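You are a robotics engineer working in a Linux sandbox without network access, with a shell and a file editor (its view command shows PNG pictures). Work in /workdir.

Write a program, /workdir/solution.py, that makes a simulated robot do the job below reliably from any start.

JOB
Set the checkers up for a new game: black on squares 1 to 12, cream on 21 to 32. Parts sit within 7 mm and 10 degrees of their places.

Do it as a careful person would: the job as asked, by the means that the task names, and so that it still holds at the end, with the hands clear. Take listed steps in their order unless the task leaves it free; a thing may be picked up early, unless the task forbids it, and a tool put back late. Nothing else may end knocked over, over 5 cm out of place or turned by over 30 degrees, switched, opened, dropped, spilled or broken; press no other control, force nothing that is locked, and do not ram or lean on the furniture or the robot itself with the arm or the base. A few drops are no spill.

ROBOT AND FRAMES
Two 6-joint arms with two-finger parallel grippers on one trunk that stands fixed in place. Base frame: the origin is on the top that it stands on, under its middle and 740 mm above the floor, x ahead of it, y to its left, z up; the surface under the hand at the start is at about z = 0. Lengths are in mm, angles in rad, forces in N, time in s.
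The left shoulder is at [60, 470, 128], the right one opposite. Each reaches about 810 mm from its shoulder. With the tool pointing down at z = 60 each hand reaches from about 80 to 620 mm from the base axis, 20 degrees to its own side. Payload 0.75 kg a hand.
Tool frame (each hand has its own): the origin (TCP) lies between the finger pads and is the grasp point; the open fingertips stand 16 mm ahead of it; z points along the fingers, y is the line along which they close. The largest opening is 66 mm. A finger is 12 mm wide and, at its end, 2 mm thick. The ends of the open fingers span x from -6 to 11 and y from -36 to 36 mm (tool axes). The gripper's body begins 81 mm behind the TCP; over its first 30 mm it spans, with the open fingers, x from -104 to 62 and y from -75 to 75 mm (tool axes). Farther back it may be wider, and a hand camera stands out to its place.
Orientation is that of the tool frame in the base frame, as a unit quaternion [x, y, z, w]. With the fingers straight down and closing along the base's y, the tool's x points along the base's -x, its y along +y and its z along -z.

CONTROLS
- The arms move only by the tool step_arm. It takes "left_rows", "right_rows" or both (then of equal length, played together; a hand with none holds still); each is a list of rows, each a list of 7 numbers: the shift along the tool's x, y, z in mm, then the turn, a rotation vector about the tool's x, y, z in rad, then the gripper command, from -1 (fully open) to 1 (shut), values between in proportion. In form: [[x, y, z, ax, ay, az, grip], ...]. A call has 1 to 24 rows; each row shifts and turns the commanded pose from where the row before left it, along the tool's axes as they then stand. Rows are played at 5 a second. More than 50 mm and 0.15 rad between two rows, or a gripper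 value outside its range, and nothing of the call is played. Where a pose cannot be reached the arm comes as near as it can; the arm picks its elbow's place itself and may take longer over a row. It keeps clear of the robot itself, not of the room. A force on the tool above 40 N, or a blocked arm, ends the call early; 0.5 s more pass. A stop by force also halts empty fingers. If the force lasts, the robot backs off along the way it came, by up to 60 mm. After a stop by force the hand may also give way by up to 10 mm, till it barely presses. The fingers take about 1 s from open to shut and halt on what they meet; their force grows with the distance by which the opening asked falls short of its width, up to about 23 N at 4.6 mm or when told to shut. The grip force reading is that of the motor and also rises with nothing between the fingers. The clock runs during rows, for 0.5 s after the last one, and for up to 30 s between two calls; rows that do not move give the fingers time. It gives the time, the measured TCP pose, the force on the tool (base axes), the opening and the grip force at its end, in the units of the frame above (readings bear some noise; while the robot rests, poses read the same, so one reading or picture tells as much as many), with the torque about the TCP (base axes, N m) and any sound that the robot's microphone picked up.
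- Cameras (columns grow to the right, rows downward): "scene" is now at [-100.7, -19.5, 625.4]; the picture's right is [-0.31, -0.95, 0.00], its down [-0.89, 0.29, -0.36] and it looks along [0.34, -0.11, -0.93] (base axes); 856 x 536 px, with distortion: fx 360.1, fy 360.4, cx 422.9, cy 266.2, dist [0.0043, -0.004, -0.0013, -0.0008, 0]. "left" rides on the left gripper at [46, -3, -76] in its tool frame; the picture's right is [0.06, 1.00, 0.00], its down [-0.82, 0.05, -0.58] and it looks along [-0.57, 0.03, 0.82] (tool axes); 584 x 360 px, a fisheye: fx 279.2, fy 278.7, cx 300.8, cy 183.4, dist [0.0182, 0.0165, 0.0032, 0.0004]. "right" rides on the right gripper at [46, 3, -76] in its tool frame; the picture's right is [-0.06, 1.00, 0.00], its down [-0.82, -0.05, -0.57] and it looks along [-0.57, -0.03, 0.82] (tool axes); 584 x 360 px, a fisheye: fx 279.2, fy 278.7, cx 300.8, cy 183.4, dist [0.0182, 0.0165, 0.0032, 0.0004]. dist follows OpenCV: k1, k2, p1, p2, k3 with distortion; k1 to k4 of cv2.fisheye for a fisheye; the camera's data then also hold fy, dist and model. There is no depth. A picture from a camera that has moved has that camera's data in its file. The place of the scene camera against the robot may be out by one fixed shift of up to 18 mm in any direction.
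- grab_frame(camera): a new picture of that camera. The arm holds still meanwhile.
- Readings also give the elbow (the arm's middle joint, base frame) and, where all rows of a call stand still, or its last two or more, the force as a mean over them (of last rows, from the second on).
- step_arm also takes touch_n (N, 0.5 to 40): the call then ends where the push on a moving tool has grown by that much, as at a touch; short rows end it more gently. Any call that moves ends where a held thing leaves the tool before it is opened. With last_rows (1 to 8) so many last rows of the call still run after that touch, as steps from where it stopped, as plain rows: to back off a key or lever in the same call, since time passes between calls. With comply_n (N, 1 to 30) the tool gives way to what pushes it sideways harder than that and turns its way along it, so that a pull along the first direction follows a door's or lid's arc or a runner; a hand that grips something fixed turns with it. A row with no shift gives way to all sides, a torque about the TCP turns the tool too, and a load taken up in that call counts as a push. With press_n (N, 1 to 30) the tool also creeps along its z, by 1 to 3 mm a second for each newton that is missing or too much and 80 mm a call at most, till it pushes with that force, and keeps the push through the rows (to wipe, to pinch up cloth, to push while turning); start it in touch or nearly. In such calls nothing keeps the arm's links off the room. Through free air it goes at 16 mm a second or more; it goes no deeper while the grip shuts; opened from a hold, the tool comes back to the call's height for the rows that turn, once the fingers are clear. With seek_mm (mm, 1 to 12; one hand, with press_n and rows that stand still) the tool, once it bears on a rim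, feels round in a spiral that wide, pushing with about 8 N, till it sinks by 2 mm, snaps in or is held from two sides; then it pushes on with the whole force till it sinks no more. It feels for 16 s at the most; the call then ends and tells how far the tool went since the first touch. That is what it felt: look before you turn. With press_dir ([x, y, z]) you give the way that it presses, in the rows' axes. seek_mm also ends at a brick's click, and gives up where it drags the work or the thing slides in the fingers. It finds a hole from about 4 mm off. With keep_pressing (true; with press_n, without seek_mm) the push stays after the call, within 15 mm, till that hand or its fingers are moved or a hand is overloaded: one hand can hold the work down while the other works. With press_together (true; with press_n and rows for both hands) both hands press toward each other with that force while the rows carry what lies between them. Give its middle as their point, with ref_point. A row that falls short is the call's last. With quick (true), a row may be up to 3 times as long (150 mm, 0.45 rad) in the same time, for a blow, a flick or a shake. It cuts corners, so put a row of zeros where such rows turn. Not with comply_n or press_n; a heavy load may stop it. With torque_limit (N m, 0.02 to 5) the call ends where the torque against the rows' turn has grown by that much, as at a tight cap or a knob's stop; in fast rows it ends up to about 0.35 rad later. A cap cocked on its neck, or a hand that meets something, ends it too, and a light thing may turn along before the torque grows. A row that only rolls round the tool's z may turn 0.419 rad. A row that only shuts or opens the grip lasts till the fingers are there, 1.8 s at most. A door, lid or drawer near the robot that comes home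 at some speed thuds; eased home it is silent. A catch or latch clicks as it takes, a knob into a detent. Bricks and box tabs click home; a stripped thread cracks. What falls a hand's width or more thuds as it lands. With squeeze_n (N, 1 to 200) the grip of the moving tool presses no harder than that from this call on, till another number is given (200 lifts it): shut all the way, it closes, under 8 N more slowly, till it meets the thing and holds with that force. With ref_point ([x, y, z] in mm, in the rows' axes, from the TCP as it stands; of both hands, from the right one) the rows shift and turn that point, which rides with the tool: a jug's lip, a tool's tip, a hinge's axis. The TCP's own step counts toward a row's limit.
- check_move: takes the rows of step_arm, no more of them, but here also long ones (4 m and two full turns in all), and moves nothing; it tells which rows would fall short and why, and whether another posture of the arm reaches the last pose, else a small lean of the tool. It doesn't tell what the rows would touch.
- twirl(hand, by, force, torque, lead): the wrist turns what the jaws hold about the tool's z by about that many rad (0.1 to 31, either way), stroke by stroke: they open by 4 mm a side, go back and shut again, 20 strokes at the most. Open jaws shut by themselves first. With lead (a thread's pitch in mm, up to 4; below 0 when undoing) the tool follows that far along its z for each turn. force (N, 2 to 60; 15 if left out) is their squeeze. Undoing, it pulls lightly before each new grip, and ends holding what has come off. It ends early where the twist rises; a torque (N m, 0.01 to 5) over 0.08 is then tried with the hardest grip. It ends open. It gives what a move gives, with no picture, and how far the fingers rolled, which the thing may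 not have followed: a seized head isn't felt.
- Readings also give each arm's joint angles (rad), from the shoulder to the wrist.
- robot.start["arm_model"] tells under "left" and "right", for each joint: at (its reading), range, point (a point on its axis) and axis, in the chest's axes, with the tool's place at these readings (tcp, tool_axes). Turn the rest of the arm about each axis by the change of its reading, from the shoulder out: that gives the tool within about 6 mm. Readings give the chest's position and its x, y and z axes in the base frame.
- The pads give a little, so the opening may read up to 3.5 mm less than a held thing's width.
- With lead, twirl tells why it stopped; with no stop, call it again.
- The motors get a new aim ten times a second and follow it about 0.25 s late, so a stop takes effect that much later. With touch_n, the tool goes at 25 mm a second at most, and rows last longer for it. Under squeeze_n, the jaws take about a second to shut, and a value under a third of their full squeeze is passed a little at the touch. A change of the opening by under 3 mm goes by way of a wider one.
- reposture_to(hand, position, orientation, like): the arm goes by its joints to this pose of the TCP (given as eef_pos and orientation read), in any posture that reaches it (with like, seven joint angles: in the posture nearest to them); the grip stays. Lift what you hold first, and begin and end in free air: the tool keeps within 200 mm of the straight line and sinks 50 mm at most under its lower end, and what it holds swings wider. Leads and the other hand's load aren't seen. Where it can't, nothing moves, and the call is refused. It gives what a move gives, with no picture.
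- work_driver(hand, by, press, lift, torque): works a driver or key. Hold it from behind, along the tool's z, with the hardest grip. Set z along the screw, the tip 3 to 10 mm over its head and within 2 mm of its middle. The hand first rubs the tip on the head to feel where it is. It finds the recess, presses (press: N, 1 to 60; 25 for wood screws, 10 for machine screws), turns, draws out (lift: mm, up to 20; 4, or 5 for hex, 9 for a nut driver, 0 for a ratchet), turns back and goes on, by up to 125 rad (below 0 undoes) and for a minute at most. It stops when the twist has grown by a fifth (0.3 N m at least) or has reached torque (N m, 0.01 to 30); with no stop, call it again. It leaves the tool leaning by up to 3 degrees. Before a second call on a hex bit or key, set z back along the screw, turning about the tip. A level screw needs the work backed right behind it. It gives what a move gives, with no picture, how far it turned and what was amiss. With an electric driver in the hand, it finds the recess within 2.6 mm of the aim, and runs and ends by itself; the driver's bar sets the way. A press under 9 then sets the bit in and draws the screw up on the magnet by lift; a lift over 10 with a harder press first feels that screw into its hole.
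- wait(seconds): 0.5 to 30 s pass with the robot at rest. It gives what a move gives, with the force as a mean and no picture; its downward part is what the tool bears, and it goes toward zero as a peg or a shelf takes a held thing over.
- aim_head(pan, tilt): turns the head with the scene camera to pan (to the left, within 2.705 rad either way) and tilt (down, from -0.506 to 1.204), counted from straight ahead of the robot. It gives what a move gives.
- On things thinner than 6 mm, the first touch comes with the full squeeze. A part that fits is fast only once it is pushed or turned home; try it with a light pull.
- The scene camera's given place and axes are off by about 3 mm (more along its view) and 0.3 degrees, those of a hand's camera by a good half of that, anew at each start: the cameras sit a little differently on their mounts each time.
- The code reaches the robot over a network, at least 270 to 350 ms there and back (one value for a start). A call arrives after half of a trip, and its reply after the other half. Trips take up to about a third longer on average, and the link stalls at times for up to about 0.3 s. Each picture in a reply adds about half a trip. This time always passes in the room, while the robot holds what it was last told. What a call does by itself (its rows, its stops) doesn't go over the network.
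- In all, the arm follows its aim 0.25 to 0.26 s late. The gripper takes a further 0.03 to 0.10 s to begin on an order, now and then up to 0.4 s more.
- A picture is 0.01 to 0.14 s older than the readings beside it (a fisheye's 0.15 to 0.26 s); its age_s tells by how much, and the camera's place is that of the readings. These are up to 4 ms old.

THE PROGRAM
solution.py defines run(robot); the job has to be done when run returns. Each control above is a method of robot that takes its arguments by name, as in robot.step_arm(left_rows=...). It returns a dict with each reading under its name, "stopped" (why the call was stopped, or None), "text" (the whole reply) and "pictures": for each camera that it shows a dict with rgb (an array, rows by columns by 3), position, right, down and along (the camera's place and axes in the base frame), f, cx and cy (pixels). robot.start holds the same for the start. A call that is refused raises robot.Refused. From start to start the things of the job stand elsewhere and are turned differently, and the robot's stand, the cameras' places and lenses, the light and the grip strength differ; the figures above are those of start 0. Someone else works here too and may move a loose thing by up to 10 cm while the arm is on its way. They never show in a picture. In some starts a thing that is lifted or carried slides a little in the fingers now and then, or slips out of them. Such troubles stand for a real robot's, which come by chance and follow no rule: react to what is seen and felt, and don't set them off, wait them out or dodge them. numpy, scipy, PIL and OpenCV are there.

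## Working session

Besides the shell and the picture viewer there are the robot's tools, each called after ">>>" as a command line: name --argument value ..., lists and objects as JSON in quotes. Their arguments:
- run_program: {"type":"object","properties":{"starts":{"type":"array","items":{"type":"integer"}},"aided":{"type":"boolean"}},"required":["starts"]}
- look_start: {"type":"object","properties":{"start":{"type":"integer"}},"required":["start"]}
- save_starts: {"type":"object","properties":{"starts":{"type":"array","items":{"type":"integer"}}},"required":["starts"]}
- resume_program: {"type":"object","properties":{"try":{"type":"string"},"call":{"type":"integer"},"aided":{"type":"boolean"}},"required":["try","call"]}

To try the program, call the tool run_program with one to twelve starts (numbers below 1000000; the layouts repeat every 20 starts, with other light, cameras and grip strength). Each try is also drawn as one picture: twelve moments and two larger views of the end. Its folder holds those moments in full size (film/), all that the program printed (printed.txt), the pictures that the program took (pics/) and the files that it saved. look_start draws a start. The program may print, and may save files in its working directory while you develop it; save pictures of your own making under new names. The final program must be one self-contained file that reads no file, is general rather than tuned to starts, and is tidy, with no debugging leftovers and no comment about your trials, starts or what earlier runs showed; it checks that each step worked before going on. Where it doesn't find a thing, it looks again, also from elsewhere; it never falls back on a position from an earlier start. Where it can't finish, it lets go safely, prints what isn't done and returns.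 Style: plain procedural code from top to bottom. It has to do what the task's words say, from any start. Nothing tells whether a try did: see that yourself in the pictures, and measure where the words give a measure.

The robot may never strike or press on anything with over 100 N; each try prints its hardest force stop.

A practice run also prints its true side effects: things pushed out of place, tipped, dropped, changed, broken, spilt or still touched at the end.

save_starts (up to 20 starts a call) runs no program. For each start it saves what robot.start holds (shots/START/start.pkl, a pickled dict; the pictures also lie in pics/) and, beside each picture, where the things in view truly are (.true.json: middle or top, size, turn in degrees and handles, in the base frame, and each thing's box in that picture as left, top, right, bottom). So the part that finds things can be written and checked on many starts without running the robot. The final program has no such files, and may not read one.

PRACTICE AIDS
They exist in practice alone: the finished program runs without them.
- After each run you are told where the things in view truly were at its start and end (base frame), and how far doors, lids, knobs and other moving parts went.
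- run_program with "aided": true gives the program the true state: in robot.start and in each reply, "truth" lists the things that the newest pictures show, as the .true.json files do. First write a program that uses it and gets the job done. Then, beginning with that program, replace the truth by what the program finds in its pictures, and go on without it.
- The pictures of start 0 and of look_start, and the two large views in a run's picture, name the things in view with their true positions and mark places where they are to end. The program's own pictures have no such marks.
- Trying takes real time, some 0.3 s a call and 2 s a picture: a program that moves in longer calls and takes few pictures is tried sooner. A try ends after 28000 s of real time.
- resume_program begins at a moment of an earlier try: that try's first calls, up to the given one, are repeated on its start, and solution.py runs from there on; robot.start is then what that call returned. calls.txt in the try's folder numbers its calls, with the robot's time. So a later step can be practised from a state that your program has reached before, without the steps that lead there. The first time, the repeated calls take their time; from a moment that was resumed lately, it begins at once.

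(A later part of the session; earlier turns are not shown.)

```bash
cd /workdir; sed -n 480,920p dev/main.py
```

```text
    return drive(hand, frame(hand.aim[:3, :3], hand.aim[:3, 3] + hand.board[:3, :3] @ step), stride, **options)


def swing_up(hand, height):
    """Lift the aim by the shoulder joint alone.

    In a straight lift the wrist would turn while the shoulder still sticks, and drag the fingers sideways.
    """
    arm = hand.aim[:3, 3] - hand.shoulder
    swing = Rotation.from_rotvec(np.cross(arm, [0, 0, height]) / apart(arm, (0, 0)) ** 2).as_matrix()
    return drive(hand, frame(swing @ hand.aim[:3, :3], hand.shoulder + swing @ arm), 10)


def set_gap(hand, gap):
    hand.asked_gap = gap
    return drive(hand, hand.aim)


def rise(hand, height):
    """Lift the aim straight up to a height over the board, if it lies lower."""
    short = height - (hand.aim[2, 3] + hand.shift[2] - hand.board[2, 3])
    return short < 1 or nudge(hand, [0, 0, short], 10)


def travel(hand, place, height, yaw=0.0):
    """Go, clear of all men, to a height over a place."""
    return rise(hand, TRAVEL_HEIGHT) and drive(hand, aim_for(hand, [*place[:2], height], yaw))


def descend(hand, place, height, yaw):
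    """Lower the fingers over a place to a height, in ever shorter steps; False if they are held up."""
    for _ in range(12):
        above = tip_height(hand) - height
        if above < 0.6 or hand.push > 15:
            break
        step = max(0.7 * above, min(above, 1.5))
        across = (place - true_pose(hand)[:3, 3])[:2] * (tip_height(hand) - place[2] > MAN_HEIGHT)
        goal = frame(aim_for(hand, place, yaw)[:3, :3], hand.aim[:3, 3] + hand.board[:3, :3] @ [*across, -step])
        if not drive(hand, goal, 5):
            return False
    return tip_height(hand) - height < 1


def lift_off(hand):
    return swing_up(hand, 20) and rise(hand, TRAVEL_HEIGHT)


def withdraw(hand):
    """Take the hand to its own side, out of the way of the other one and of the head camera."""
    rest = np.array([330, 430 if hand.side == "left" else -430, 235])
    drive(hand, frame(hand.aim[:3, :3], [*hand.aim[:2, 3], max(hand.aim[2, 3], 120)]))
    drive(hand, frame(DOWN, rest))


# ---------------------------------------------------------------- looking

def grab(robot, camera):
    return robot.grab_frame(camera=camera)["pictures"][camera]


def look(hand, leeway=18):
    """A hand picture, with the readings' error taken from the grid in it; None if the board is not where it was.

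    Beside the board, where little of the grid may show, the readings stand in for it.
    """
    picture = grab(hand.robot, hand.side)
    hand.read = camera_pose(picture) @ np.linalg.inv(hand.nominal_mount)
    expected = true_pose(hand)
    view = make_view(picture, expected @ hand.mount, hand.mount, hand.gap)
    if edges_in_sight(view) >= 60:
        if lock_on(view, leeway, 7.5, 10):
            found = hand.board @ view.pose @ np.linalg.inv(hand.mount)
            shift = found[:3, 3] - hand.read[:3, 3]
            if np.linalg.norm(shift - hand.shift) < 1.2 * leeway:
                hand.twist, hand.shift = found[:3, :3] @ hand.read[:3, :3].T, shift
                return view
        if extent(expected[:3, 3]) < FIELD + 5:
            return None
    return make_view(picture, expected @ hand.mount, hand.mount, hand.gap)


def head_view(robot):
    """A view of the head camera that is locked on the board, for which it looks about if need be; else None."""
    guess = frame(np.eye(3), [300, 0, -TABLE])
    for head in (None, (0.0, 1.1), (-0.6, 1.1), (0.6, 1.1), (0.0, 0.8)):
        if head:
            robot.aim_head(pan=head[0], tilt=head[1])
        picture = grab(robot, "scene")
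        view = make_view(picture, np.linalg.inv(guess) @ camera_pose(picture))
        if lock_on(view, 450, 90, 2000):
            return view
    return None


def find_board(hand):
    """Tell a withdrawn hand anew where the board lies in the base frame; False if it is not to be seen."""
    view = head_view(hand.robot)
    if view is None:
        return False
    board = camera_pose(view.picture) @ np.linalg.inv(view.pose)
    hand.board, hand.twist, hand.shift = frame(turn(yaw_of(board)), [*board[:2, 3], -TABLE]), np.eye(3), np.zeros(3)
    return True


def calibrate(hand):
    """Measure where the hand's camera sits, over bare table; False if no such spot was found."""
    for x, y in ((110, 0), (110, -50), (110, 50), (140, -25), (0, -230), (0, 230), (60, -240), (60, 240)):
        place = [x, y, 110] @ hand.board[:3, :3]
        if hand.mount is None and within_reach(hand, aim_for(hand, place, 0.0)) and travel(hand, place, 110):
            hand.mount = measure_mount(grab(hand.robot, hand.side), hand.nominal_mount)
    return hand.mount is not None


def views_from(hand, places, height, leeway):
    """Views from places given along the robot's axes from the board's middle; None if the board has moved."""
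    views = []
    for x, y in places:
        place = [x, y, height] @ hand.board[:3, :3]
        if within_reach(hand, aim_for(hand, place, 0.0)) and travel(hand, place, height):
            views.append(look(hand, leeway))
            if views[-1] is None:
                return None
    return views


def inspect(hand, men, doubtful):
    """The men as they are after a close look at a doubtful one; None if the board has moved."""
    travel(hand, doubtful.place + [20, 0, 0] @ hand.board[:3, :3], 45)
    view = look(hand)
    if view is None:
        return None
    others = without(men, doubtful)
    seen = [man for man in find_men([view], doubtful.place) if man.strength > 0.33 and not nearest(others, man.place, 6)]
    man = nearest(seen, doubtful.place, 10) or nearest(find_on_edge([view], others, hand.facing), doubtful.place, 15)
    if man and man.colour and not is_face_up(man):
        man.colour = None
    return others + [man] if man else others


def survey(hand):
    """All men on and round the board; None if the board has moved."""
    lift_off(hand)
    if hand.held is None:
        set_gap(hand, FULL_GAP)
    high = views_from(hand, [(-100, 0)], 200, 60)
    low = high and views_from(hand, [(-75, 55), (-5, 55), (65, 55), (65, -55), (-5, -55), (-75, -55)], 85, 18)
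    if not low:
        return None
    men = find_men(low, np.zeros(3), BOARD + 5)
    note_stacked(low, [man for man in men if len(failed_yaws(hand, man.place)) < 2])
    hand.facing = read_facing(low, men)
    doubtful = [man for man in men if man.strength < 0.33 or (man.colour == "black" and man.face < 0.18)]
    on_edge = find_on_edge(low, men, hand.facing)
    men += on_edge
    for man in on_edge + doubtful:
        men = inspect(hand, men, man)
        if men is None:
            return None
    men += find_men(high + low, np.array([0, 0, TABLE]), 260)
    hand.bare_spots = find_bare_spots(high + low, men)
    return men


def search_table(hand, men):
    """The men that the head camera sees on the table, beside those that are known."""
    withdraw(hand)
    hand.robot.aim_head(pan=0.0, tilt=1.1)
    view = head_view(hand.robot)
    seen = find_men([view], np.array([0, 0, TABLE]), 420) if view else []
    return [man for man in seen if man.strength > 0.33 and not nearest(men, man.place, 15)]


# ---------------------------------------------------------------- choosing

def footprint(hand, place, yaw, height):
    """The ground that the fingers sweep as they shut round a place, at a height above their ends."""
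    x = np.linspace(-PAD - 0.15 * height, PAD + 0.25 * height, 5)
    y = np.linspace(MAN_RADIUS, WORK_GAP / 2 + 2 + 0.3 * height, 5)
    points = np.stack(np.meshgrid(x, [*y, *-y], [0]), -1).reshape(-1, 3)
    return transform(frame(hand_axes(hand, yaw), place), points)


def room_from_men(hand, place, yaw, others):
    fingers = footprint(hand, place, yaw, MAN_HEIGHT)
    return min((apart(fingers, man.place).min() - MAN_RADIUS for man in others), default=np.inf)


def room_from_edge(hand, place, yaw):
    """On the table, the fingers' distance from the board's wall; on the board, that from its rim."""
    if on_table(place):
        return extent(footprint(hand, place, yaw, RIM - TABLE)).min() - BOARD
    return FIELD - extent(footprint(hand, place, yaw, RIM)).max()


def failed_yaws(hand, place):
    """The hand's turn in each attempt at a place that failed."""
    return [yaw for there, yaw in hand.failures if apart(there, place) < 8]


def choose_yaw(hand, place, others):
    """The turn of the hand that leaves the fingers most room and keeps the board in view; None if out of reach."""
    def merit(yaw):
        inward = hand_axes(hand, yaw)[:2, 0] @ place[:2] / FIELD
        edge = np.clip(room_from_edge(hand, place, yaw), -20 if on_table(place) else -1, 6)
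        repeats = sum(abs(yaw - failed) < 0.4 for failed in failed_yaws(hand, place) if failed is not None)
        return min(room_from_men(hand, place, yaw, others), 8) + edge + 0.3 * inward - abs(yaw) - 2 * repeats

    yaws = sorted(np.radians(np.arange(-90, 91, 15)), key=merit, reverse=True)
    yaw = next((yaw for yaw in yaws if within_reach(hand, aim_for(hand, place, yaw))), None)
    hand.attempt = place, yaw
    return yaw


def lies_on(man, numbers, facing):
    """Whether a man lies flat on one of these squares."""
    return man.place[2] == 0 and any(apart(man.place, square_centre(number, facing)) < AT_HOME for number in numbers)


def open_homes(men, colour, facing):
    """The squares that still lack their man of this colour."""
    return [number for number in HOMES.get(colour, [])
            if not any(man.colour == colour and lies_on(man, [number], facing) for man in men)]


def strays(men, facing):
    """The men on the board that are not at home."""
    return [man for man in men if not on_table(man.place) and not lies_on(man, HOMES.get(man.colour, []), facing)]


def places_for(hand, man, men):
    """Where a man could usefully go, as (rank, place): home if it can, else out of the way."""
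    homes = [square_centre(number, hand.facing) for number in open_homes(without(men, man), man.colour, hand.facing)]
    if on_table(man.place) and man is not hand.held:
        rivals = [stray for stray in strays(men, hand.facing)
                  if stray.colour == man.colour and len(failed_yaws(hand, stray.place)) < ATTEMPTS]
        rank = 2 - man.strength + max(0, BOARD + MAN_RADIUS + 10 - extent(man.place)) / 20 + (not in_range(hand, man.place))
        return [(rank, place) for place in homes] if len(homes) > len(rivals) else []
    if not homes:
        return [(-1, place) for place in hand.bare_spots]
    places = [(-1 if man.place[2] > 0 else 0, place) for place in homes]
    if man is hand.held or not lies_on(man, MIDDLE, hand.facing):
        places += [(4, square_centre(number, hand.facing)) for number in MIDDLE]
    return places


def next_move(hand, men):
    """A man and the place to set it on; None if nothing is left that can be done."""
    moves = []
    for man in [hand.held] if hand.held else strays(men, hand.facing) + [man for man in men if on_table(man.place)]:
        for rank, place in places_for(hand, man, men):
            failures = [len(failed_yaws(hand, place)), 0 if hand.held else len(failed_yaws(hand, man.place))]
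            if max(failures) < ATTEMPTS and not nearest(without(men, man), place, 2 * MAN_RADIUS + 2):
                moves.append((rank + 0.6 * sum(failures) + apart(man.place, place) / 1000, man, place))
    return min(moves, key=lambda move: move[0])[1:] if moves else None


# ---------------------------------------------------------------- moving a man

def is_holding(hand):
    return 1.5 < hand.gap < 2.3 * MAN_RADIUS


def as_expected(seen, men, place):
    """Whether no man has turned up near a place since the board was looked over."""
    return all(nearest(men, man.place, 6) for man in seen if apart(man.place, place) < 36 and man.strength > 0.35)


def sight_man(hand, man, men):
    """Look at a man from where the hand is and note its place; False if things do not lie as they did."""
    view = look(hand)
    if view is None or man.colour is None:
        return view is not None
    seen = find_men([view], man.place)
    found = nearest(seen, man.place, 20 if on_table(man.place) else 8)
    if found is None or found.colour != man.colour:
        return False
    man.place, man.face = np.append(found.place[:2], man.place[2]), found.face
    return as_expected(seen, men, man.place)


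def floor_height(hand, place, yaw):
    """The height of what lies under the fingers at a place."""
    return max(place[2], RIM) if not on_table(place) and room_from_edge(hand, place, yaw) < 0 else place[2]


def approach(hand, man, men, yaw, heights):
    """Bring the open fingers down over a man by stages, with a look at each; False if something is amiss."""
    return (travel(hand, man.place, TRAVEL_HEIGHT, yaw) and sight_man(hand, man, men)
            and all(descend(hand, man.place, height, yaw) and sight_man(hand, man, men) for height in heights))


def pick_up(hand, man, men):
    """Take a man into the fingers and lift it; False if that did not work."""
    yaw = choose_yaw(hand, man.place, without(men, man))
    if yaw is None:
        return False
    hand.asked_gap = WORK_GAP
    if on_table(man.place):
        if not (approach(hand, man, men, yaw, [5, TABLE + 9]) and is_face_up(man) and descend(hand, man.place, TABLE + 5, yaw)):
            return False
        nudge(hand, [0, 0, -12], 1, touch_n=6)
    else:
        if not (approach(hand, man, men, yaw, [man.place[2] + MAN_HEIGHT + 3])
                and descend(hand, man.place, floor_height(hand, man.place, yaw) + TIP_HEIGHT, yaw)):
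            return False
        swing_up(hand, 3)
    set_gap(hand, 0)
    if not is_holding(hand):
        set_gap(hand, WORK_GAP)
        return False
    hand.held, hand.grip_height = man, true_pose(hand)[2, 3] - man.place[2]
    return lift_off(hand) and is_holding(hand)


def held_offset(hand, view, before):
    """Where the held man's middle lies in the pinch frame; as before if its rings do not show."""
    points = patch((0, 0), np.clip(hand.grip_height - MAN_HEIGHT, -MAN_HEIGHT, -2), 20, 0.4)
    man = nearest(find_rings([make_view(view.picture, hand.mount)], points, 0.05), (0, 0), 9)
    return before if man is None else man.place * [1, 1, 0]


def let_go(hand):
    swing_up(hand, 3)
    set_gap(hand, WORK_GAP)
    hand.held = None
    return lift_off(hand)


def put_down(hand, place, men):
    """Set the held man on a place and see that it lies there; False if that did not work."""
    man, others = hand.held, without(men, hand.held)
    yaw = choose_yaw(hand, place, others)
    if yaw is None:
        return False
    axes = hand_axes(hand, yaw)
    view = travel(hand, place - 20 * axes[:, 0], TRAVEL_HEIGHT, yaw) and look(hand)
    if not (view and is_holding(hand) and as_expected(find_men([view], place), others, place)):
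        return False
    offset = held_offset(hand, view, np.zeros(3))
    spot = place - axes @ offset
    view = travel(hand, spot, TRAVEL_HEIGHT, yaw) and descend(hand, spot, place[2] + MAN_HEIGHT + 3, yaw) and look(hand)
    if not (view and is_holding(hand)):
        return False
    spot = place - axes @ held_offset(hand, view, offset)
    if not descend(hand, spot, max(floor_height(hand, place, yaw) + TIP_HEIGHT, place[2] + hand.grip_height + 0.3), yaw):
        return False
    man.place = place
    return let_go(hand) and sight_man(hand, man, men)


def fetch(helper, hand, man, men):
    """Have the other hand bring a man that is out of range to a bare spot beside the board; False if that did not work."""
    hand.attempt = man.place, None
    withdraw(hand)
    if not find_board(helper):
        return False
    spots = [spot for spot in hand.bare_spots if in_range(hand, spot) and in_range(helper, spot)]
    if not spots or not in_range(helper, man.place):
        return False
    spot = min(spots, key=lambda spot: apart(spot, man.place))
    done = (calibrate(helper) and views_from(helper, [(-60, np.copysign(110, helper.shoulder[1]))], 120, 45)
            and pick_up(helper, man, men) and put_down(helper, spot, men))
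    leave(helper)
    return done


def leave(hand):
    """Withdraw a hand, and first set down what it holds where that was taken from."""
    if hand.held and is_holding(hand):
        travel(hand, hand.held.place, TRAVEL_HEIGHT)
        descend(hand, hand.held.place, hand.held.place[2] + TIP_HEIGHT, 0.0)
        let_go(hand)
    lift_off(hand)
    withdraw(hand)


# ---------------------------------------------------------------- the job

def whats_left(men, facing):
    """What is not done, in words; empty if the board is set up."""
    left = ["square %d lacks its %s man" % (number, colour) for colour in HOMES for number in open_homes(men, colour, facing)]
    return "; ".join(left + ["a man is astray on the board" for _ in strays(men, facing)])


def set_up(hand, helper):
    """Move men till the board is set up; returns what is not done, in words."""
    men, left = None, "the board could not be looked over"
    for _ in range(80):
        if hand.held and not is_holding(hand):
            hand.held = None
        fresh = men is None
        if fresh:
            men = survey(hand)
        if men is None:
            withdraw(hand)
            if not find_board(hand):
                return "the board is no longer to be seen"
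            continue
        left = whats_left(men, hand.facing)
        move = next_move(hand, men)
        if fresh and left and not move and not hand.held:
            men += search_table(hand, men)
            move = next_move(hand, men)
        if fresh and not move:
            return left
        if not move or (on_table(move[0].place) and not fresh):
            men = None
            continue
        man, place = move
        if hand.held or in_range(hand, man.place) or not on_table(man.place):
            done = (hand.held or pick_up(hand, man, men)) and put_down(hand, place, men)
        else:
            done = fetch(helper, hand, man, men)
        if not done:
            hand.failures.append(hand.attempt)
            men = None
    return left or "the board was not checked at the end"


def run(robot):
    hand, helper = new_hand(robot, "right"), new_hand(robot, "left")
    withdraw(helper)
    withdraw(hand)
    if not find_board(hand):
        print("Not done: the board is not to be seen.")
        return
    if hand.board[1, 3] > 0:
        helper.board = hand.board
        hand, helper = helper, hand
    left = set_up(hand, helper) if calibrate(hand) else "the hand's camera does not show the fingers"
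    leave(hand)
    print("Not done: %s." % left if left else "The checkers are set up.")
```

```bash
cd /workdir; cat dev/debug.py; echo -----; cat dev/exp7.py; echo -----; cat dev/exp5.py; echo -----; cat dev/sum.py; echo ----; cat dev/story.py
```

```text
# ======== debugging wrapper (development only)
import pickle, time, traceback
np.set_printoptions(suppress=True, precision=1, linewidth=200)
LOG=[]; TXT=[]; DEPTH=[0]; NCALL=[0]
def say(*a):
    TXT.append('%3d '%NCALL[0]+'  '*DEPTH[0]+' '.join(str(x) for x in a))
def fm(m):
    return None if m is None else '%s(%.1f,%.1f,%.0f|%.2f,%.2f)'%((m.colour or 'X')[0],*m.place,getattr(m,'strength',0),getattr(m,'face',0))
def fa(x):
    if isinstance(x,SimpleNamespace):
        if hasattr(x,'colour'): return fm(x)
        if hasattr(x,'picture'): return 'view'
        return ''
    if isinstance(x,(list,tuple)) and len(x) and isinstance(x[0],SimpleNamespace): return '['+' '.join(fa(i) for i in x)+']'
    if isinstance(x,(float,np.floating)): return '%.2f'%x
    if isinstance(x,np.ndarray) and x.shape==(4,4): return 'pose%s'%x[:3,3]
    return str(x)
def wrapf(name,enter=False,args=True):
    f=globals()[name]
    def g(*a,**k):
        s=' '.join(fa(x) for x in a if not (isinstance(x,list) and len(x)>5)) if args else ''
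        if enter: say('>',name,s)
        DEPTH[0]+=enter
        try: r=f(*a,**k)
        finally: DEPTH[0]-=enter
        say('<' if enter else '',name,'' if enter else s,'=',fa(r))
        return r
    globals()[name]=g
for n in ('survey','pick_up','put_down','sight_man','descend','inspect','fetch','search_table'): wrapf(n,True)
for n in ('next_move','choose_yaw','held_offset','find_board','calibrate','as_expected','find_on_edge','whats_left'): wrapf(n)
wrapf('measure_mount',args=False)
_fm=find_men
def find_men(views,place,reach=50):
    r=_fm(views,place,reach)
    if reach==50 or len(views)>1: say('find_men',place,'=',fa(r))
    return r
_bs=find_bare_spots
def find_bare_spots(*a):
    r=_bs(*a); say('bare',' '.join('%.0f,%.0f'%tuple(p[:2]) for p in r)); return r
_drive=drive
def drive(hand,goal,stride=30,**o):
    a=hand.aim; r=_drive(hand,goal,stride,**o)
    if hand.board is not None:
        P=true_pose(hand); tilt=np.degrees(P[:2,2])
        say('drive',(goal-a)[:3,3],'-> at',P[:3,3],'tip %.1f'%tip_height(hand),'lag',(hand.read-hand.aim)[:3,3],'tilt',tilt,'gap %.1f'%hand.gap,'push %.1f'%hand.push,'' if r else 'STOPPED')
    return r
_look=look
def look(hand,*a):
    old=hand.shift; v=_look(hand,*a); pic=LAST[0]
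    vv=v or make_view(pic,true_pose(hand)@hand.mount,hand.mount,hand.gap)
    say('look #%d'%len(LOG),'LOST' if v is None else '','n',edges_in_sight(vv),'at',true_pose(hand)[:3,3],'tip %.1f'%tip_height(hand),'dshift',hand.shift-old,'twist',np.degrees(Rotation.from_matrix(hand.twist).as_rotvec()))
    LOG.append(dict(pic=pic,pose=vv.pose,ok=v is not None,mount=hand.mount,gap=hand.gap,board=hand.board,call=NCALL[0]))
    return v
LAST=[None]
class Spy:
    def __init__(s,r): s.r=r; s.start=r.start; s.Refused=r.Refused
    def __getattr__(s,n):
        f=getattr(s.r,n)
        def g(**k):
            NCALL[0]+=1
            out=f(**k)
            if n=='grab_frame': LAST[0]=out['pictures'][k['camera']]
            if out.get('stopped'): say('!! stopped:',out['stopped'])
            if 'out of reach' in out.get('text','') and n=='step_arm': say('!! short',[l for l in out['text'].split('\n') if 'out of reach' in l])
            if n=='check_move' and 'short' in out['text']: say('!! check',out['text'][:200].replace('\n',' | '))
            for key in out:
                if 'sound' in key or 'heard' in key: say('!!',key,out[key])
            return out
        return g
_run=run
def run(robot):
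    try: _run(Spy(robot))
    except Exception: print(traceback.format_exc()[-900:])
    open('trace.txt','w').write('\n'.join(TXT)+'\n')
    pickle.dump([{k:v for k,v in l.items() if k!='pic'}|{'pic':{k:(cv2.imencode('.jpg',v,[1,97])[1] if k=='rgb' else v) for k,v in l['pic'].items()}} for l in LOG],open('log.pkl','wb'))
    print('calls',NCALL[0],'surveys',sum('> survey' in t for t in TXT),'picks',sum('> pick_up' in t for t in TXT),'fails',sum(t.endswith('= False') and ('< pick_up' in t or '< put_down' in t) for t in TXT),'cpu %.0f'%time.process_time())
-----

_set_up=set_up
def set_up(hand,helper):
    # clear two men of each colour off the game by pretending they are lost: every table man gets used
    men=survey(hand)
    men+=search_table(hand,men)
    say('TABLE',fa([m for m in men if on_table(m.place)]))
    free=[17,18,5,12,9]
    for man in [m for m in men if on_table(m.place)]:
        men2=survey(hand); men2+=[m for m in [man] if not nearest(men2,m.place,25)]
        man=nearest([m for m in men2 if on_table(m.place)],man.place,25)
        say('TRY',fm(man),in_range(hand,man.place))
        if not in_range(hand,man.place):
            if not fetch(helper,hand,man,men2): continue
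            men2=survey(hand); man=nearest([m for m in men2 if on_table(m.place)],man.place,25)
        r=pick_up(hand,man,men2) and put_down(hand,square_centre(free.pop(0),hand.facing),men2)
        print(fm(man),r)
        if hand.held: leave(hand)
    return ''
-----

_set_up=set_up
def set_up(hand):
    men=survey(hand,False)
    rng=np.random.default_rng(int(abs(hand.shift[0])*1000))
    for n in (21,19):
        man=nearest(men,square_centre(n,hand.facing),8)
        spot=np.array([rng.uniform(-50,50),rng.uniform(-50,50),0])
        tip_out(hand,man,men,spot,-rng.uniform(1.45,1.65))
        men=survey(hand,False)
    say('SCRAMBLED')
    return _set_up(hand)
-----
import sys,glob,re
import numpy as np
for d in sorted(sum([glob.glob('runs/'+a+'*') for a in sys.argv[1:]],[])):
    try: T=open(d+'/trace.txt').read().split('\n')
    except Exception as e: print(d,e); continue
    print('==',d,open(d+'/printed.txt').read().strip().replace('\n',' | ')[-300:])
    N=[0]
    def show(t):
        N[0]+=1
        if N[0]<=14: print("  ",t[:130])
    kicks=[];tip=None;errs=[];tgt=None;last=None
    for t in T:
        m=re.search(r'drive \[0\. 0\. 0\.\].*tip (-?[\d.]+).*gap (1\d|2[0-2])\.',t)
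        if m: tip=float(m.group(1))
        m=re.search(r'dshift \[([^\]]*)\]',t)
        if m:
            v=[float(x) for x in m.group(1).split()]
            if tip is not None: kicks.append('%.1f:%.0f'%(tip,np.hypot(*v[:2]))); tip=None
            elif max(map(abs,v))>10 and ' n 3' not in t: show(t)
        m=re.search(r'> put_down +\[([^\]]*)\]',t)
        if m: tgt=[float(x) for x in m.group(1).split()]
        m=re.search(r'as_expected.*\] \[([^\]]*)\] = ',t)
        if m: last=[float(x) for x in m.group(1).split()]
        if '< put_down  = True' in t: errs.append('%.1f'%np.hypot(last[0]-tgt[0],last[1]-tgt[1]))
        if re.search(r'LOST|= False|!!|= None',t) and 'changed by as much' not in t and 'next_move' not in t and 'check right' not in t and 'measure_mount' not in t: show(t)
    print('   kicks',' '.join(kicks),'| err',' '.join(errs))
----
import sys,re
for r in sys.argv[1:]:
    print('==',r)
    T=open(f'runs/{r}/trace.txt').read().split('\n'); n=0
    for t in T:
        if re.search(r'SCRAMBLED|next_move|< pick_up  = F|< put_down  = F|LOST|left the tool|< descend  = F|> inspect|find_on_edge.*X|as_expected.*False|find_men \[ *0\. +0\. -18',t) or ('< inspect' in t):
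            if '< inspect' in t: t=t[:22]+' '+t.split()[-1]
            t=re.sub(r'array|\s+',' ',t); t=re.sub(r'next_move\s*=\s*\(namespace\(place= \(\[([^\]]*)\]\), colour=([^,)]*).*?\), \(\[',r'MOVE \2 \1 -> ',t)
            print(t[:170]); n+=1
            if n>70: break
```

```bash
cd /workdir; cat dev/main.py dev/debug.py > solution.py; python -c "import ast;ast.parse(open('solution.py').read())"
```

```text
(no output)
```

>>> run_program --starts '[41,42,44,46,52,56]'

```text
start 41: the program ran to its end; ended at 507 s after 366 calls; force stops 0; side effects: none; picture: runs/022_start41/film.png
truly, at the start (base frame, mm): checker middle [351.0, -262.0, 21.0], turned 4.0 degrees; checker middle [351.0, -206.0, 21.0], turned -68.0 degrees; checker middle [351.0, -151.0, 21.0], turned -33.0 degrees; checker middle [351.0, -95.0, 21.0], turned -170.0 degrees; checker middle [323.0, -179.0, 21.0], turned -28.0 degrees; checker middle [323.0, -123.0, 21.0], turned 18.0 degrees; checker middle [324.0, -68.0, 21.0], turned 91.0 degrees; checker middle [156.0, -234.0, 21.0], turned 104.0 degrees; checker middle [157.0, -179.0, 21.0], turned -132.0 degrees; checker middle [158.0, -123.0, 21.0], turned -86.0 degrees; checker middle [158.0, -68.0, 21.0], turned -5.0 degrees; checker middle [184.0, -262.0, 21.0], turned -61.0 degrees; checker middle [184.0, -151.0, 21.0], turned -107.0 degrees; checker middle [212.0, -179.0, 21.0], turned -17.0 degrees; checker middle [214.0, -68.0, 21.0], turned -79.0 degrees; checker middle [270.0, -234.0, 21.0], turned -128.0 degrees
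truly, at the end (base frame, mm): checker middle [331.0, -277.0, 21.0], turned 3.0 degrees; checker middle [331.0, -222.0, 21.0], turned -69.0 degrees; checker middle [333.0, -167.0, 21.0], turned -34.0 degrees; checker middle [333.0, -111.0, 21.0], turned -171.0 degrees; checker middle [304.0, -194.0, 21.0], turned -28.0 degrees; checker middle [305.0, -138.0, 21.0], turned 17.0 degrees; checker middle [306.0, -83.0, 21.0], turned 90.0 degrees; checker middle [136.0, -247.0, 21.0], turned 103.0 degrees; checker middle [138.0, -191.0, 21.0], turned -133.0 degrees; checker middle [139.0, -136.0, 21.0], turned -86.0 degrees; checker middle [140.0, -81.0, 21.0], turned -6.0 degrees; checker middle [163.0, -275.0, 21.0], turned -62.0 degrees; checker middle [165.0, -164.0, 21.0], turned -108.0 degrees; checker middle [193.0, -192.0, 21.0], turned -18.0 degrees; checker middle [196.0, -82.0, 21.0], turned -80.0 degrees; checker middle [275.0, -280.0, 21.0], turned -39.0 degrees
The checkers are set up.
calls 366 surveys 3 picks 9 fails 0 cpu 52

start 42: the program ran to its end; ended at 479 s after 361 calls; force stops 0; side effects: none; picture: runs/022_start42/film.png
truly, at the start (base frame, mm): checker middle [401.0, -262.0, 21.0], turned 4.0 degrees; checker middle [401.0, -206.0, 21.0], turned -68.0 degrees; checker middle [401.0, -151.0, 21.0], turned -33.0 degrees; checker middle [401.0, -96.0, 21.0], turned -170.0 degrees; checker middle [373.0, -179.0, 21.0], turned -28.0 degrees; checker middle [373.0, -123.0, 21.0], turned 18.0 degrees; checker middle [374.0, -68.0, 21.0], turned 91.0 degrees; checker middle [206.0, -234.0, 21.0], turned 104.0 degrees; checker middle [207.0, -179.0, 21.0], turned -132.0 degrees; checker middle [208.0, -123.0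, 21.0], turned -86.0 degrees; checker middle [208.0, -68.0, 21.0], turned -5.0 degrees; checker middle [234.0, -262.0, 21.0], turned -61.0 degrees; checker middle [234.0, -151.0, 21.0], turned -107.0 degrees; checker middle [262.0, -179.0, 21.0], turned -17.0 degrees; checker middle [264.0, -68.0, 21.0], turned -79.0 degrees; checker middle [320.0, -234.0, 21.0], turned -128.0 degrees
truly, at the end (base frame, mm): checker middle [395.0, -272.0, 21.0], turned 4.0 degrees; checker middle [395.0, -217.0, 21.0], turned -68.0 degrees; checker middle [396.0, -161.0, 21.0], turned -32.0 degrees; checker middle [395.0, -106.0, 21.0], turned -170.0 degrees; checker middle [367.0, -189.0, 21.0], turned -27.0 degrees; checker middle [367.0, -134.0, 21.0], turned 18.0 degrees; checker middle [367.0, -78.0, 21.0], turned 91.0 degrees; checker middle [201.0, -245.0, 21.0], turned 104.0 degrees; checker middle [202.0, -190.0, 21.0], turned -132.0 degrees; checker middle [202.0, -134.0, 21.0], turned -85.0 degrees; checker middle [201.0, -79.0, 21.0], turned -5.0 degrees; checker middle [228.0, -273.0, 21.0], turned -61.0 degrees; checker middle [228.0, -162.0, 21.0], turned -107.0 degrees; checker middle [256.0, -189.0, 21.0], turned -17.0 degrees; checker middle [258.0, -79.0, 21.0], turned -79.0 degrees; checker middle [338.0, -276.0, 21.0], turned -38.0 degrees
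The checkers are set up.
calls 361 surveys 3 picks 9 fails 0 cpu 52

start 44: the program ran to its end; ended at 737 s after 521 calls; force stops 0; side effects: none; picture: runs/022_start44/film.png
truly, at the start (base frame, mm): checker middle [351.0, -262.0, 21.0], turned 4.0 degrees; checker middle [351.0, -206.0, 21.0], turned -68.0 degrees; checker middle [351.0, -151.0, 21.0], turned -33.0 degrees; checker middle [351.0, -95.0, 21.0], turned -170.0 degrees; checker middle [323.0, -179.0, 21.0], turned -28.0 degrees; checker middle [323.0, -123.0, 21.0], turned 18.0 degrees; checker middle [324.0, -68.0, 21.0], turned 91.0 degrees; checker middle [156.0, -234.0, 21.0], turned 104.0 degrees; checker middle [157.0, -179.0, 21.0], turned -132.0 degrees; checker middle [158.0, -123.0, 21.0], turned -86.0 degrees; checker middle [158.0, -68.0, 21.0], turned -5.0 degrees; checker middle [184.0, -262.0, 21.0], turned -61.0 degrees; checker middle [184.0, -151.0, 21.0], turned -107.0 degrees; checker middle [212.0, -179.0, 21.0], turned -17.0 degrees; checker middle [214.0, -68.0, 21.0], turned -79.0 degrees; checker middle [270.0, -234.0, 21.0], turned -128.0 degrees
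truly, at the end (base frame, mm): checker middle [343.0, -318.0, 21.0], turned 5.0 degrees; checker middle [342.0, -263.0, 21.0], turned -67.0 degrees; checker middle [342.0, -207.0, 21.0], turned -32.0 degrees; checker middle [341.0, -152.0, 21.0], turned -169.0 degrees; checker middle [314.0, -235.0, 21.0], turned -27.0 degrees; checker middle [313.0, -180.0, 21.0], turned 19.0 degrees; checker middle [313.0, -124.0, 21.0], turned 92.0 degrees; checker middle [148.0, -293.0, 21.0], turned 105.0 degrees; checker middle [148.0, -237.0, 21.0], turned -131.0 degrees; checker middle [148.0, -182.0, 21.0], turned -85.0 degrees; checker middle [147.0, -127.0, 21.0], turned -5.0 degrees; checker middle [176.0, -320.0, 21.0], turned -61.0 degrees; checker middle [174.0, -209.0, 21.0], turned -106.0 degrees; checker middle [203.0, -237.0, 21.0], turned -16.0 degrees; checker middle [203.0, -126.0, 21.0], turned -78.0 degrees; checker middle [287.0, -322.0, 21.0], turned -38.0 degrees
The checkers are set up.
calls 521 surveys 7 picks 12 fails 3 cpu 101

start 46: the program ran to its end; ended at 467 s after 364 calls; force stops 0; side effects: none; picture: runs/022_start46/film.png
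truly, at the start (base frame, mm): checker middle [351.0, -262.0, 21.0], turned 4.0 degrees; checker middle [351.0, -206.0, 21.0], turned -68.0 degrees; checker middle [351.0, -151.0, 21.0], turned -33.0 degrees; checker middle [351.0, -95.0, 21.0], turned -170.0 degrees; checker middle [323.0, -179.0, 21.0], turned -28.0 degrees; checker middle [323.0, -123.0, 21.0], turned 18.0 degrees; checker middle [324.0, -68.0, 21.0], turned 91.0 degrees; checker middle [156.0, -234.0, 21.0], turned 104.0 degrees; checker middle [157.0, -179.0, 21.0], turned -132.0 degrees; checker middle [158.0, -123.0, 21.0], turned -86.0 degrees; checker middle [158.0, -68.0, 21.0], turned -5.0 degrees; checker middle [184.0, -262.0, 21.0], turned -61.0 degrees; checker middle [184.0, -151.0, 21.0], turned -107.0 degrees; checker middle [212.0, -179.0, 21.0], turned -17.0 degrees; checker middle [214.0, -68.0, 21.0], turned -79.0 degrees; checker middle [270.0, -234.0, 21.0], turned -128.0 degrees
truly, at the end (base frame, mm): checker middle [352.0, -247.0, 21.0], turned 6.0 degrees; checker middle [350.0, -191.0, 21.0], turned -66.0 degrees; checker middle [350.0, -136.0, 21.0], turned -31.0 degrees; checker middle [348.0, -81.0, 21.0], turned -169.0 degrees; checker middle [322.0, -164.0, 21.0], turned -26.0 degrees; checker middle [321.0, -109.0, 21.0], turned 19.0 degrees; checker middle [320.0, -53.0, 21.0], turned 93.0 degrees; checker middle [157.0, -223.0, 21.0], turned 105.0 degrees; checker middle [156.0, -168.0, 21.0], turned -130.0 degrees; checker middle [156.0, -113.0, 21.0], turned -84.0 degrees; checker middle [154.0, -57.0, 21.0], turned -4.0 degrees; checker middle [185.0, -250.0, 21.0], turned -60.0 degrees; checker middle [182.0, -140.0, 21.0], turned -105.0 degrees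; checker middle [211.0, -167.0, 21.0], turned -15.0 degrees; checker middle [210.0, -56.0, 21.0], turned -78.0 degrees; checker middle [296.0, -252.0, 21.0], turned -35.0 degrees
The checkers are set up.
calls 364 surveys 3 picks 9 fails 0 cpu 53

start 52: the program ran to its end; ended at 473 s after 356 calls; force stops 0; side effects: none; picture: runs/022_start52/film.png
truly, at the start (base frame, mm): checker middle [351.0, -312.0, 21.0], turned 4.0 degrees; checker middle [351.0, -256.0, 21.0], turned -68.0 degrees; checker middle [352.0, -201.0, 21.0], turned -33.0 degrees; checker middle [351.0, -145.0, 21.0], turned -170.0 degrees; checker middle [323.0, -228.0, 21.0], turned -28.0 degrees; checker middle [323.0, -173.0, 21.0], turned 18.0 degrees; checker middle [324.0, -118.0, 21.0], turned 91.0 degrees; checker middle [156.0, -284.0, 21.0], turned 104.0 degrees; checker middle [157.0, -228.0, 21.0], turned -132.0 degrees; checker middle [158.0, -173.0, 21.0], turned -86.0 degrees; checker middle [158.0, -118.0, 21.0], turned -5.0 degrees; checker middle [184.0, -312.0, 21.0], turned -61.0 degrees; checker middle [184.0, -201.0, 21.0], turned -107.0 degrees; checker middle [212.0, -228.0, 21.0], turned -17.0 degrees; checker middle [214.0, -118.0, 21.0], turned -79.0 degrees; checker middle [270.0, -284.0, 21.0], turned -128.0 degrees
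truly, at the end (base frame, mm): checker middle [352.0, -298.0, 21.0], turned 3.0 degrees; checker middle [353.0, -243.0, 21.0], turned -69.0 degrees; checker middle [355.0, -187.0, 21.0], turned -34.0 degrees; checker middle [356.0, -132.0, 21.0], turned -171.0 degrees; checker middle [326.0, -214.0, 21.0], turned -29.0 degrees; checker middle [327.0, -159.0, 21.0], turned 17.0 degrees; checker middle [329.0, -104.0, 21.0], turned 90.0 degrees; checker middle [158.0, -266.0, 21.0], turned 103.0 degrees; checker middle [160.0, -211.0, 21.0], turned -133.0 degrees; checker middle [162.0, -156.0, 21.0], turned -87.0 degrees; checker middle [163.0, -100.0, 21.0], turned -6.0 degrees; checker middle [185.0, -295.0, 21.0], turned -62.0 degrees; checker middle [187.0, -184.0, 21.0], turned -108.0 degrees; checker middle [215.0, -212.0, 21.0], turned -18.0 degrees; checker middle [219.0, -101.0, 21.0], turned -80.0 degrees; checker middle [297.0, -299.0, 21.0], turned -39.0 degrees
The checkers are set up.
calls 356 surveys 3 picks 9 fails 0 cpu 53

start 56: the program ran to its end; ended at 592 s after 424 calls; force stops 0; side effects: none; picture: runs/022_start56/film.png
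truly, at the start (base frame, mm): checker middle [451.0, -262.0, 21.0], turned 4.0 degrees; checker middle [451.0, -206.0, 21.0], turned -68.0 degrees; checker middle [451.0, -151.0, 21.0], turned -33.0 degrees; checker middle [451.0, -96.0, 21.0], turned -170.0 degrees; checker middle [423.0, -179.0, 21.0], turned -28.0 degrees; checker middle [423.0, -123.0, 21.0], turned 18.0 degrees; checker middle [424.0, -68.0, 21.0], turned 91.0 degrees; checker middle [256.0, -234.0, 21.0], turned 104.0 degrees; checker middle [257.0, -179.0, 21.0], turned -132.0 degrees; checker middle [258.0, -123.0, 21.0], turned -86.0 degrees; checker middle [258.0, -68.0, 21.0], turned -5.0 degrees; checker middle [284.0, -262.0, 21.0], turned -61.0 degrees; checker middle [284.0, -151.0, 21.0], turned -107.0 degrees; checker middle [312.0, -179.0, 21.0], turned -17.0 degrees; checker middle [314.0, -68.0, 21.0], turned -79.0 degrees; checker middle [370.0, -234.0, 21.0], turned -128.0 degrees
truly, at the end (base frame, mm): checker middle [439.0, -286.0, 21.0], turned 5.0 degrees; checker middle [440.0, -230.0, 21.0], turned -101.0 degrees; checker middle [439.0, -175.0, 21.0], turned -32.0 degrees; checker middle [439.0, -120.0, 21.0], turned -170.0 degrees; checker middle [411.0, -203.0, 21.0], turned -27.0 degrees; checker middle [411.0, -148.0, 21.0], turned 18.0 degrees; checker middle [411.0, -92.0, 21.0], turned 92.0 degrees; checker middle [245.0, -259.0, 21.0], turned 104.0 degrees; checker middle [246.0, -204.0, 21.0], turned -131.0 degrees; checker middle [246.0, -148.0, 21.0], turned -85.0 degrees; checker middle [245.0, -93.0, 21.0], turned -5.0 degrees; checker middle [272.0, -287.0, 21.0], turned -61.0 degrees; checker middle [272.0, -176.0, 21.0], turned -106.0 degrees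; checker middle [300.0, -204.0, 21.0], turned -16.0 degrees; checker middle [301.0, -93.0, 21.0], turned -79.0 degrees; checker middle [384.0, -290.0, 21.0], turned -38.0 degrees
The checkers are set up.
calls 424 surveys 4 picks 10 fails 1 cpu 65
```

```bash
cd /workdir; python dev/sum.py 022 | cut -c1-220
```

```text
== runs/022_start41 The checkers are set up. | calls 366 surveys 3 picks 9 fails 0 cpu 52
   kicks 1.4:7 1.8:2 2.4:14 1.9:1 1.9:6 2.0:5 3.2:6 1.9:7 -16.4:4 | err 1.2 1.6 0.4 1.3 0.6 0.3 1.8 1.1 0.9
== runs/022_start42 The checkers are set up. | calls 361 surveys 3 picks 9 fails 0 cpu 52
   kicks 1.8:4 2.2:5 2.9:4 2.8:2 2.7:4 2.4:7 1.3:6 2.7:2 -14.5:2 | err 0.6 1.2 1.9 0.9 0.7 0.3 0.9 0.2 1.9
== runs/022_start44 The checkers are set up. | calls 521 surveys 7 picks 12 fails 3 cpu 101
   194   < sight_man  = False
   194 < put_down  = False
   199   look #32  n 298 at [-100.5   57.2  190.7] tip 189.5 dshift [-1.3 56.4  0.3] twist [-1.9  1.9 -0.8]
   345 < pick_up  = False
   432   < sight_man  = False
   432 < pick_up  = False
   kicks 2.8:1 2.5:4 1.3:5 2.6:6 2.6:21 3.0:6 2.1:5 2.8:6 -16.1:4 -17.9:5 | err 1.1 1.6 0.4 1.0 0.9 1.1 1.0 0.9 1.2
== runs/022_start46 The checkers are set up. | calls 364 surveys 3 picks 9 fails 0 cpu 53
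   kicks 2.2:1 2.8:0 2.5:6 1.5:3 2.5:6 3.0:7 3.0:1 2.9:9 -17.3:3 | err 2.0 1.1 1.7 0.6 0.4 0.8 1.2 1.6 1.2
== runs/022_start52 The checkers are set up. | calls 356 surveys 3 picks 9 fails 0 cpu 53
   kicks 2.3:9 2.0:6 2.4:1 2.1:1 2.8:6 1.6:2 3.0:7 2.0:7 -19.5:8 | err 1.7 0.9 0.5 0.0 1.1 0.3 0.4 1.6 0.4
== runs/022_start56 The checkers are set up. | calls 424 surveys 4 picks 10 fails 1 cpu 65
   397     !! stopped: stopped in row 1 (right hand): the held thing left the tool; the commanded pose is now the measured one
   397   < descend  = False
   397 < put_down  = False
   kicks 2.7:2 2.8:9 2.5:3 2.2:1 2.7:3 2.6:5 1.9:1 2.1:5 -14.3:5 4.5:0 | err 0.3 0.9 1.4 1.1 0.5 1.1 0.8 0.3 1.7
```

View /workdir/runs/022_start44/film.png

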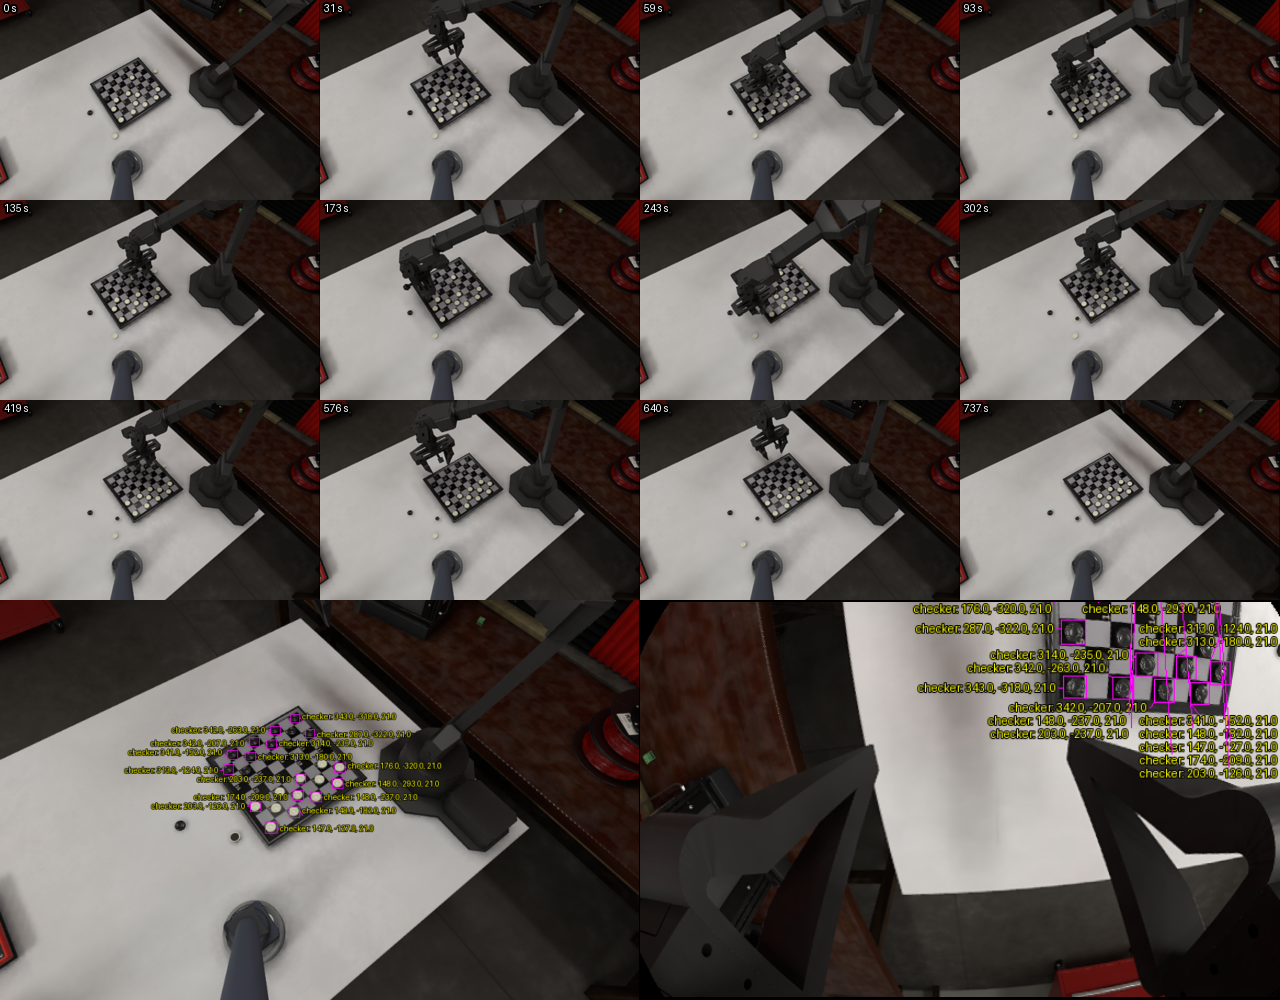

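```bash
cd /workdir; grep -n "" runs/022_start44/trace.txt | awk -F: '{split($2,a," "); if (a[1]>=168 && a[1]<=200) print}' | cut -c1-230 | head -70; sed -n 170,200p runs/022_start44/calls.txt | cut -c1-200
```

```text
296:168     drive [ 0.  0. -1.] -> at [-11.5  72.6   3.4] tip 3.2 lag [ 2.9 -0.5  1.6] tilt [ 0.7 -0.5] gap 38.0 push 3.6 
297:168   < descend  = True
298:169   drive [0.3 0.7 3. ] -> at [-11.3  72.5   2.9] tip 2.7 lag [ 2.7 -1.2 -1.9] tilt [ 0.6 -0.4] gap 38.0 push 1.1 
299:170   drive [0. 0. 0.] -> at [-12.2  73.2   2.7] tip 2.6 lag [ 1.8 -0.6 -2.1] tilt [ 0.7 -0.4] gap 19.6 push 3.2 
300:171   drive [ 1.9  4.2 20.1] -> at [-10.8  74.5  14.5] tip 14.2 lag [  1.3  -3.5 -10.5] tilt [1.3 1. ] gap 19.6 push -3.2 
301:172   drive [0. 0. 7.] -> at [-11.7  72.6  18.6] tip 18.4 lag [  0.4  -5.4 -13.4] tilt [1.2 0.6] gap 19.6 push -5.0 
302:172 < pick_up  = True
303:172 > put_down  [-69.4  69.4   0. ]
304:173    choose_yaw  [-69.4  69.4   0. ] = 0.00
305:174   drive [-37.2  -8.7   0. ] -> at [-45.8  68.3  23.9] tip 23.6 lag [ 3.6 -1.  -8.1] tilt [ 0.2 -1.3] gap 19.6 push -3.7 
306:175   look #29  n 149 at [-43.9  47.2  24. ] tip 23.8 dshift [  1.6 -21.1   0.5] twist [-1.7  1.9 -1.2]
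307:175   find_men [-69.4  69.4   0. ] = []
308:175    as_expected [] [-69.4  69.4   0. ] = True
309:175    held_offset  view [0. 0. 0.] = [ 0.4  0.3 -0. ]
310:176   drive [-21.2  20.9  -0.5] -> at [-66.7  65.8  28.8] tip 28.6 lag [ 2.3 -3.3 -3.2] tilt [ 0.4 -0.8] gap 19.6 push 0.3 
311:176   > descend  [-69.   69.1   0. ] 8.50 0.00
312:177     drive [ -2.3   3.3 -14.1] -> at [-68.2  70.5  17.5] tip 17.4 lag [ 3.1 -2.  -0.4] tilt [ 0.4 -0.6] gap 19.6 push 2.7 
313:178     drive [-0.8 -1.3 -6.2] -> at [-67.9  70.7  13.1] tip 13.0 lag [ 4.1 -0.4  1.4] tilt [ 0.5 -0.6] gap 19.6 push 2.5 
314:179     drive [-1.  -1.5 -3.1] -> at [-69.5  69.    9.4] tip 9.3 lag [ 3.6 -0.6  0.8] tilt [ 0.4 -0.7] gap 19.6 push 2.0 
315:180     drive [ 0.5  0.1 -0.8] -> at [-69.3  68.9   8.6] tip 8.5 lag [ 3.2 -0.7  0.8] tilt [ 0.5 -0.6] gap 19.6 push 2.4 
316:180   < descend  = True
317:181   look #30  n 123 at [-68.1  68.8   8.4] tip 8.1 dshift [1.  0.1 0.1] twist [-1.9  1.7 -1.3]
318:181    held_offset  view [ 0.4  0.3 -0. ] = [ 0.4 -0.1 -0. ]
319:181   > descend  [-69.   69.5   0. ] 3.02 0.00
320:182     drive [-0.9  0.7 -3.6] -> at [-68.6  70.3   5.6] tip 5.4 lag [ 3.9 -0.2  1.2] tilt [ 0.6 -0.7] gap 19.6 push 4.3 
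321:183     drive [ 0.   0.  -1.7] -> at [-68.5  71.1   5.2] tip 5.1 lag [4.  0.7 2.4] tilt [ 0.6 -0.3] gap 19.6 push 9.8 
322:184     drive [ 0.   0.  -1.5] -> at [-68.4  71.5   5.2] tip 5.1 lag [4.1 1.  3.9] tilt [ 0.6 -0.2] gap 19.6 push 12.1 
323:185     drive [ 0.   0.  -1.5] -> at [-68.3  72.1   5.3] tip 5.2 lag [4.1 1.7 5.5] tilt [0.7 0. ] gap 19.6 push 13.1 
324:186     drive [ 0.   0.  -1.5] -> at [-68.2  72.7   5.2] tip 5.1 lag [4.2 2.2 6.9] tilt [0.7 0.1] gap 19.8 push 13.5 
325:187     drive [ 0.   0.  -1.5] -> at [-67.8  73.2   5. ] tip 4.8 lag [4.7 2.8 8.2] tilt [0.9 0.4] gap 19.8 push 14.2 
326:188     drive [ 0.   0.  -1.5] -> at [-67.8  74.4   4.2] tip 4.0 lag [4.7 4.  8.9] tilt [0.9 0.6] gap 19.9 push 14.8 
327:189     drive [ 0.   0.  -0.9] -> at [-67.9  74.5   3.5] tip 3.3 lag [4.6 4.1 9.2] tilt [0.9 0.6] gap 19.8 push 19.1 
328:189   < descend  = True
329:190   drive [0.2 0.8 3. ] -> at [-67.9  74.5   3.5] tip 3.3 lag [4.3 3.2 6.2] tilt [0.9 0.6] gap 19.8 push 13.9 
330:191   drive [0. 0. 0.] -> at [-67.9  74.5   3.7] tip 3.4 lag [4.3 3.2 6.4] tilt [0.9 0.6] gap 37.6 push 0.5 
331:192   drive [ 1.4  4.9 20.1] -> at [-68.1  73.8   8.4] tip 7.7 lag [ 2.8 -2.4 -9. ] tilt [1.1 1.5] gap 37.6 push -2.8 
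332:193   drive [ 0.   0.  14.6] -> at [-69.   70.3  18.6] tip 18.2 lag [  1.9  -5.8 -13.4] tilt [1.1 0.8] gap 37.6 push -4.7 
333:193   > sight_man  c(-69.4,69.4,0|0.65,0.36)
334:194     look #31  n 167 at [-68.6  70.2  18. ] tip 17.6 dshift [ 0.3  0.  -0.4] twist [-1.9  1.8 -1.3]
335:194     find_men [-69.4  69.4   0. ] = [c(-96.0,44.7,0|0.80,0.49) b(-76.8,93.9,0|0.49,0.08)]
336:194   < sight_man  = False
337:194 < put_down  = False
338:194 > survey 
339:195   drive [ 0.9  3.2 20.1] -> at [-67.9  74.   38. ] tip 36.7 lag [  1.8  -5.3 -13.7] tilt [1.6 3.3] gap 37.6 push -4.2 
340:196   drive [0. 0. 0.] -> at [-67.1  75.1  40.7] tip 38.3 lag [  2.6  -4.2 -10.9] tilt [1.9 3.8] gap 66.0 push -3.4 
341:198   drive [-30.2 -79.2 148.3] -> at [-99.5   0.7 190.4] tip 189.1 lag [ 0.5  0.5 -9.6] tilt [ 0.2 -2. ] gap 66.0 push -4.6 
342:199   look #32  n 298 at [-100.5   57.2  190.7] tip 189.5 dshift [-1.3 56.4  0.3] twist [-1.9  1.9 -0.8]
170 231.9 s step_arm
171 233.6 s step_arm
172 234.9 s step_arm
173 235.3 s check_move
174 236.8 s step_arm
175 237.2 s grab_frame
176 239.2 s step_arm
177 240.9 s step_arm
178 242.4 s step_arm
179 243.7 s step_arm
180 245.0 s step_arm
181 245.4 s grab_frame
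182 247.2 s step_arm
183 248.5 s step_arm
184 249.8 s step_arm
185 251.0 s step_arm
186 252.3 s step_arm
187 253.6 s step_arm
188 254.9 s step_arm
189 256.2 s step_arm
190 257.4 s step_arm
191 259.8 s step_arm
192 261.5 s step_arm
193 263.0 s step_arm
194 263.4 s grab_frame
195 265.7 s step_arm
196 267.4 s step_arm
197 267.8 s check_move
198 270.1 s step_arm
199 270.6 s grab_frame
200 271.5 s check_move
```

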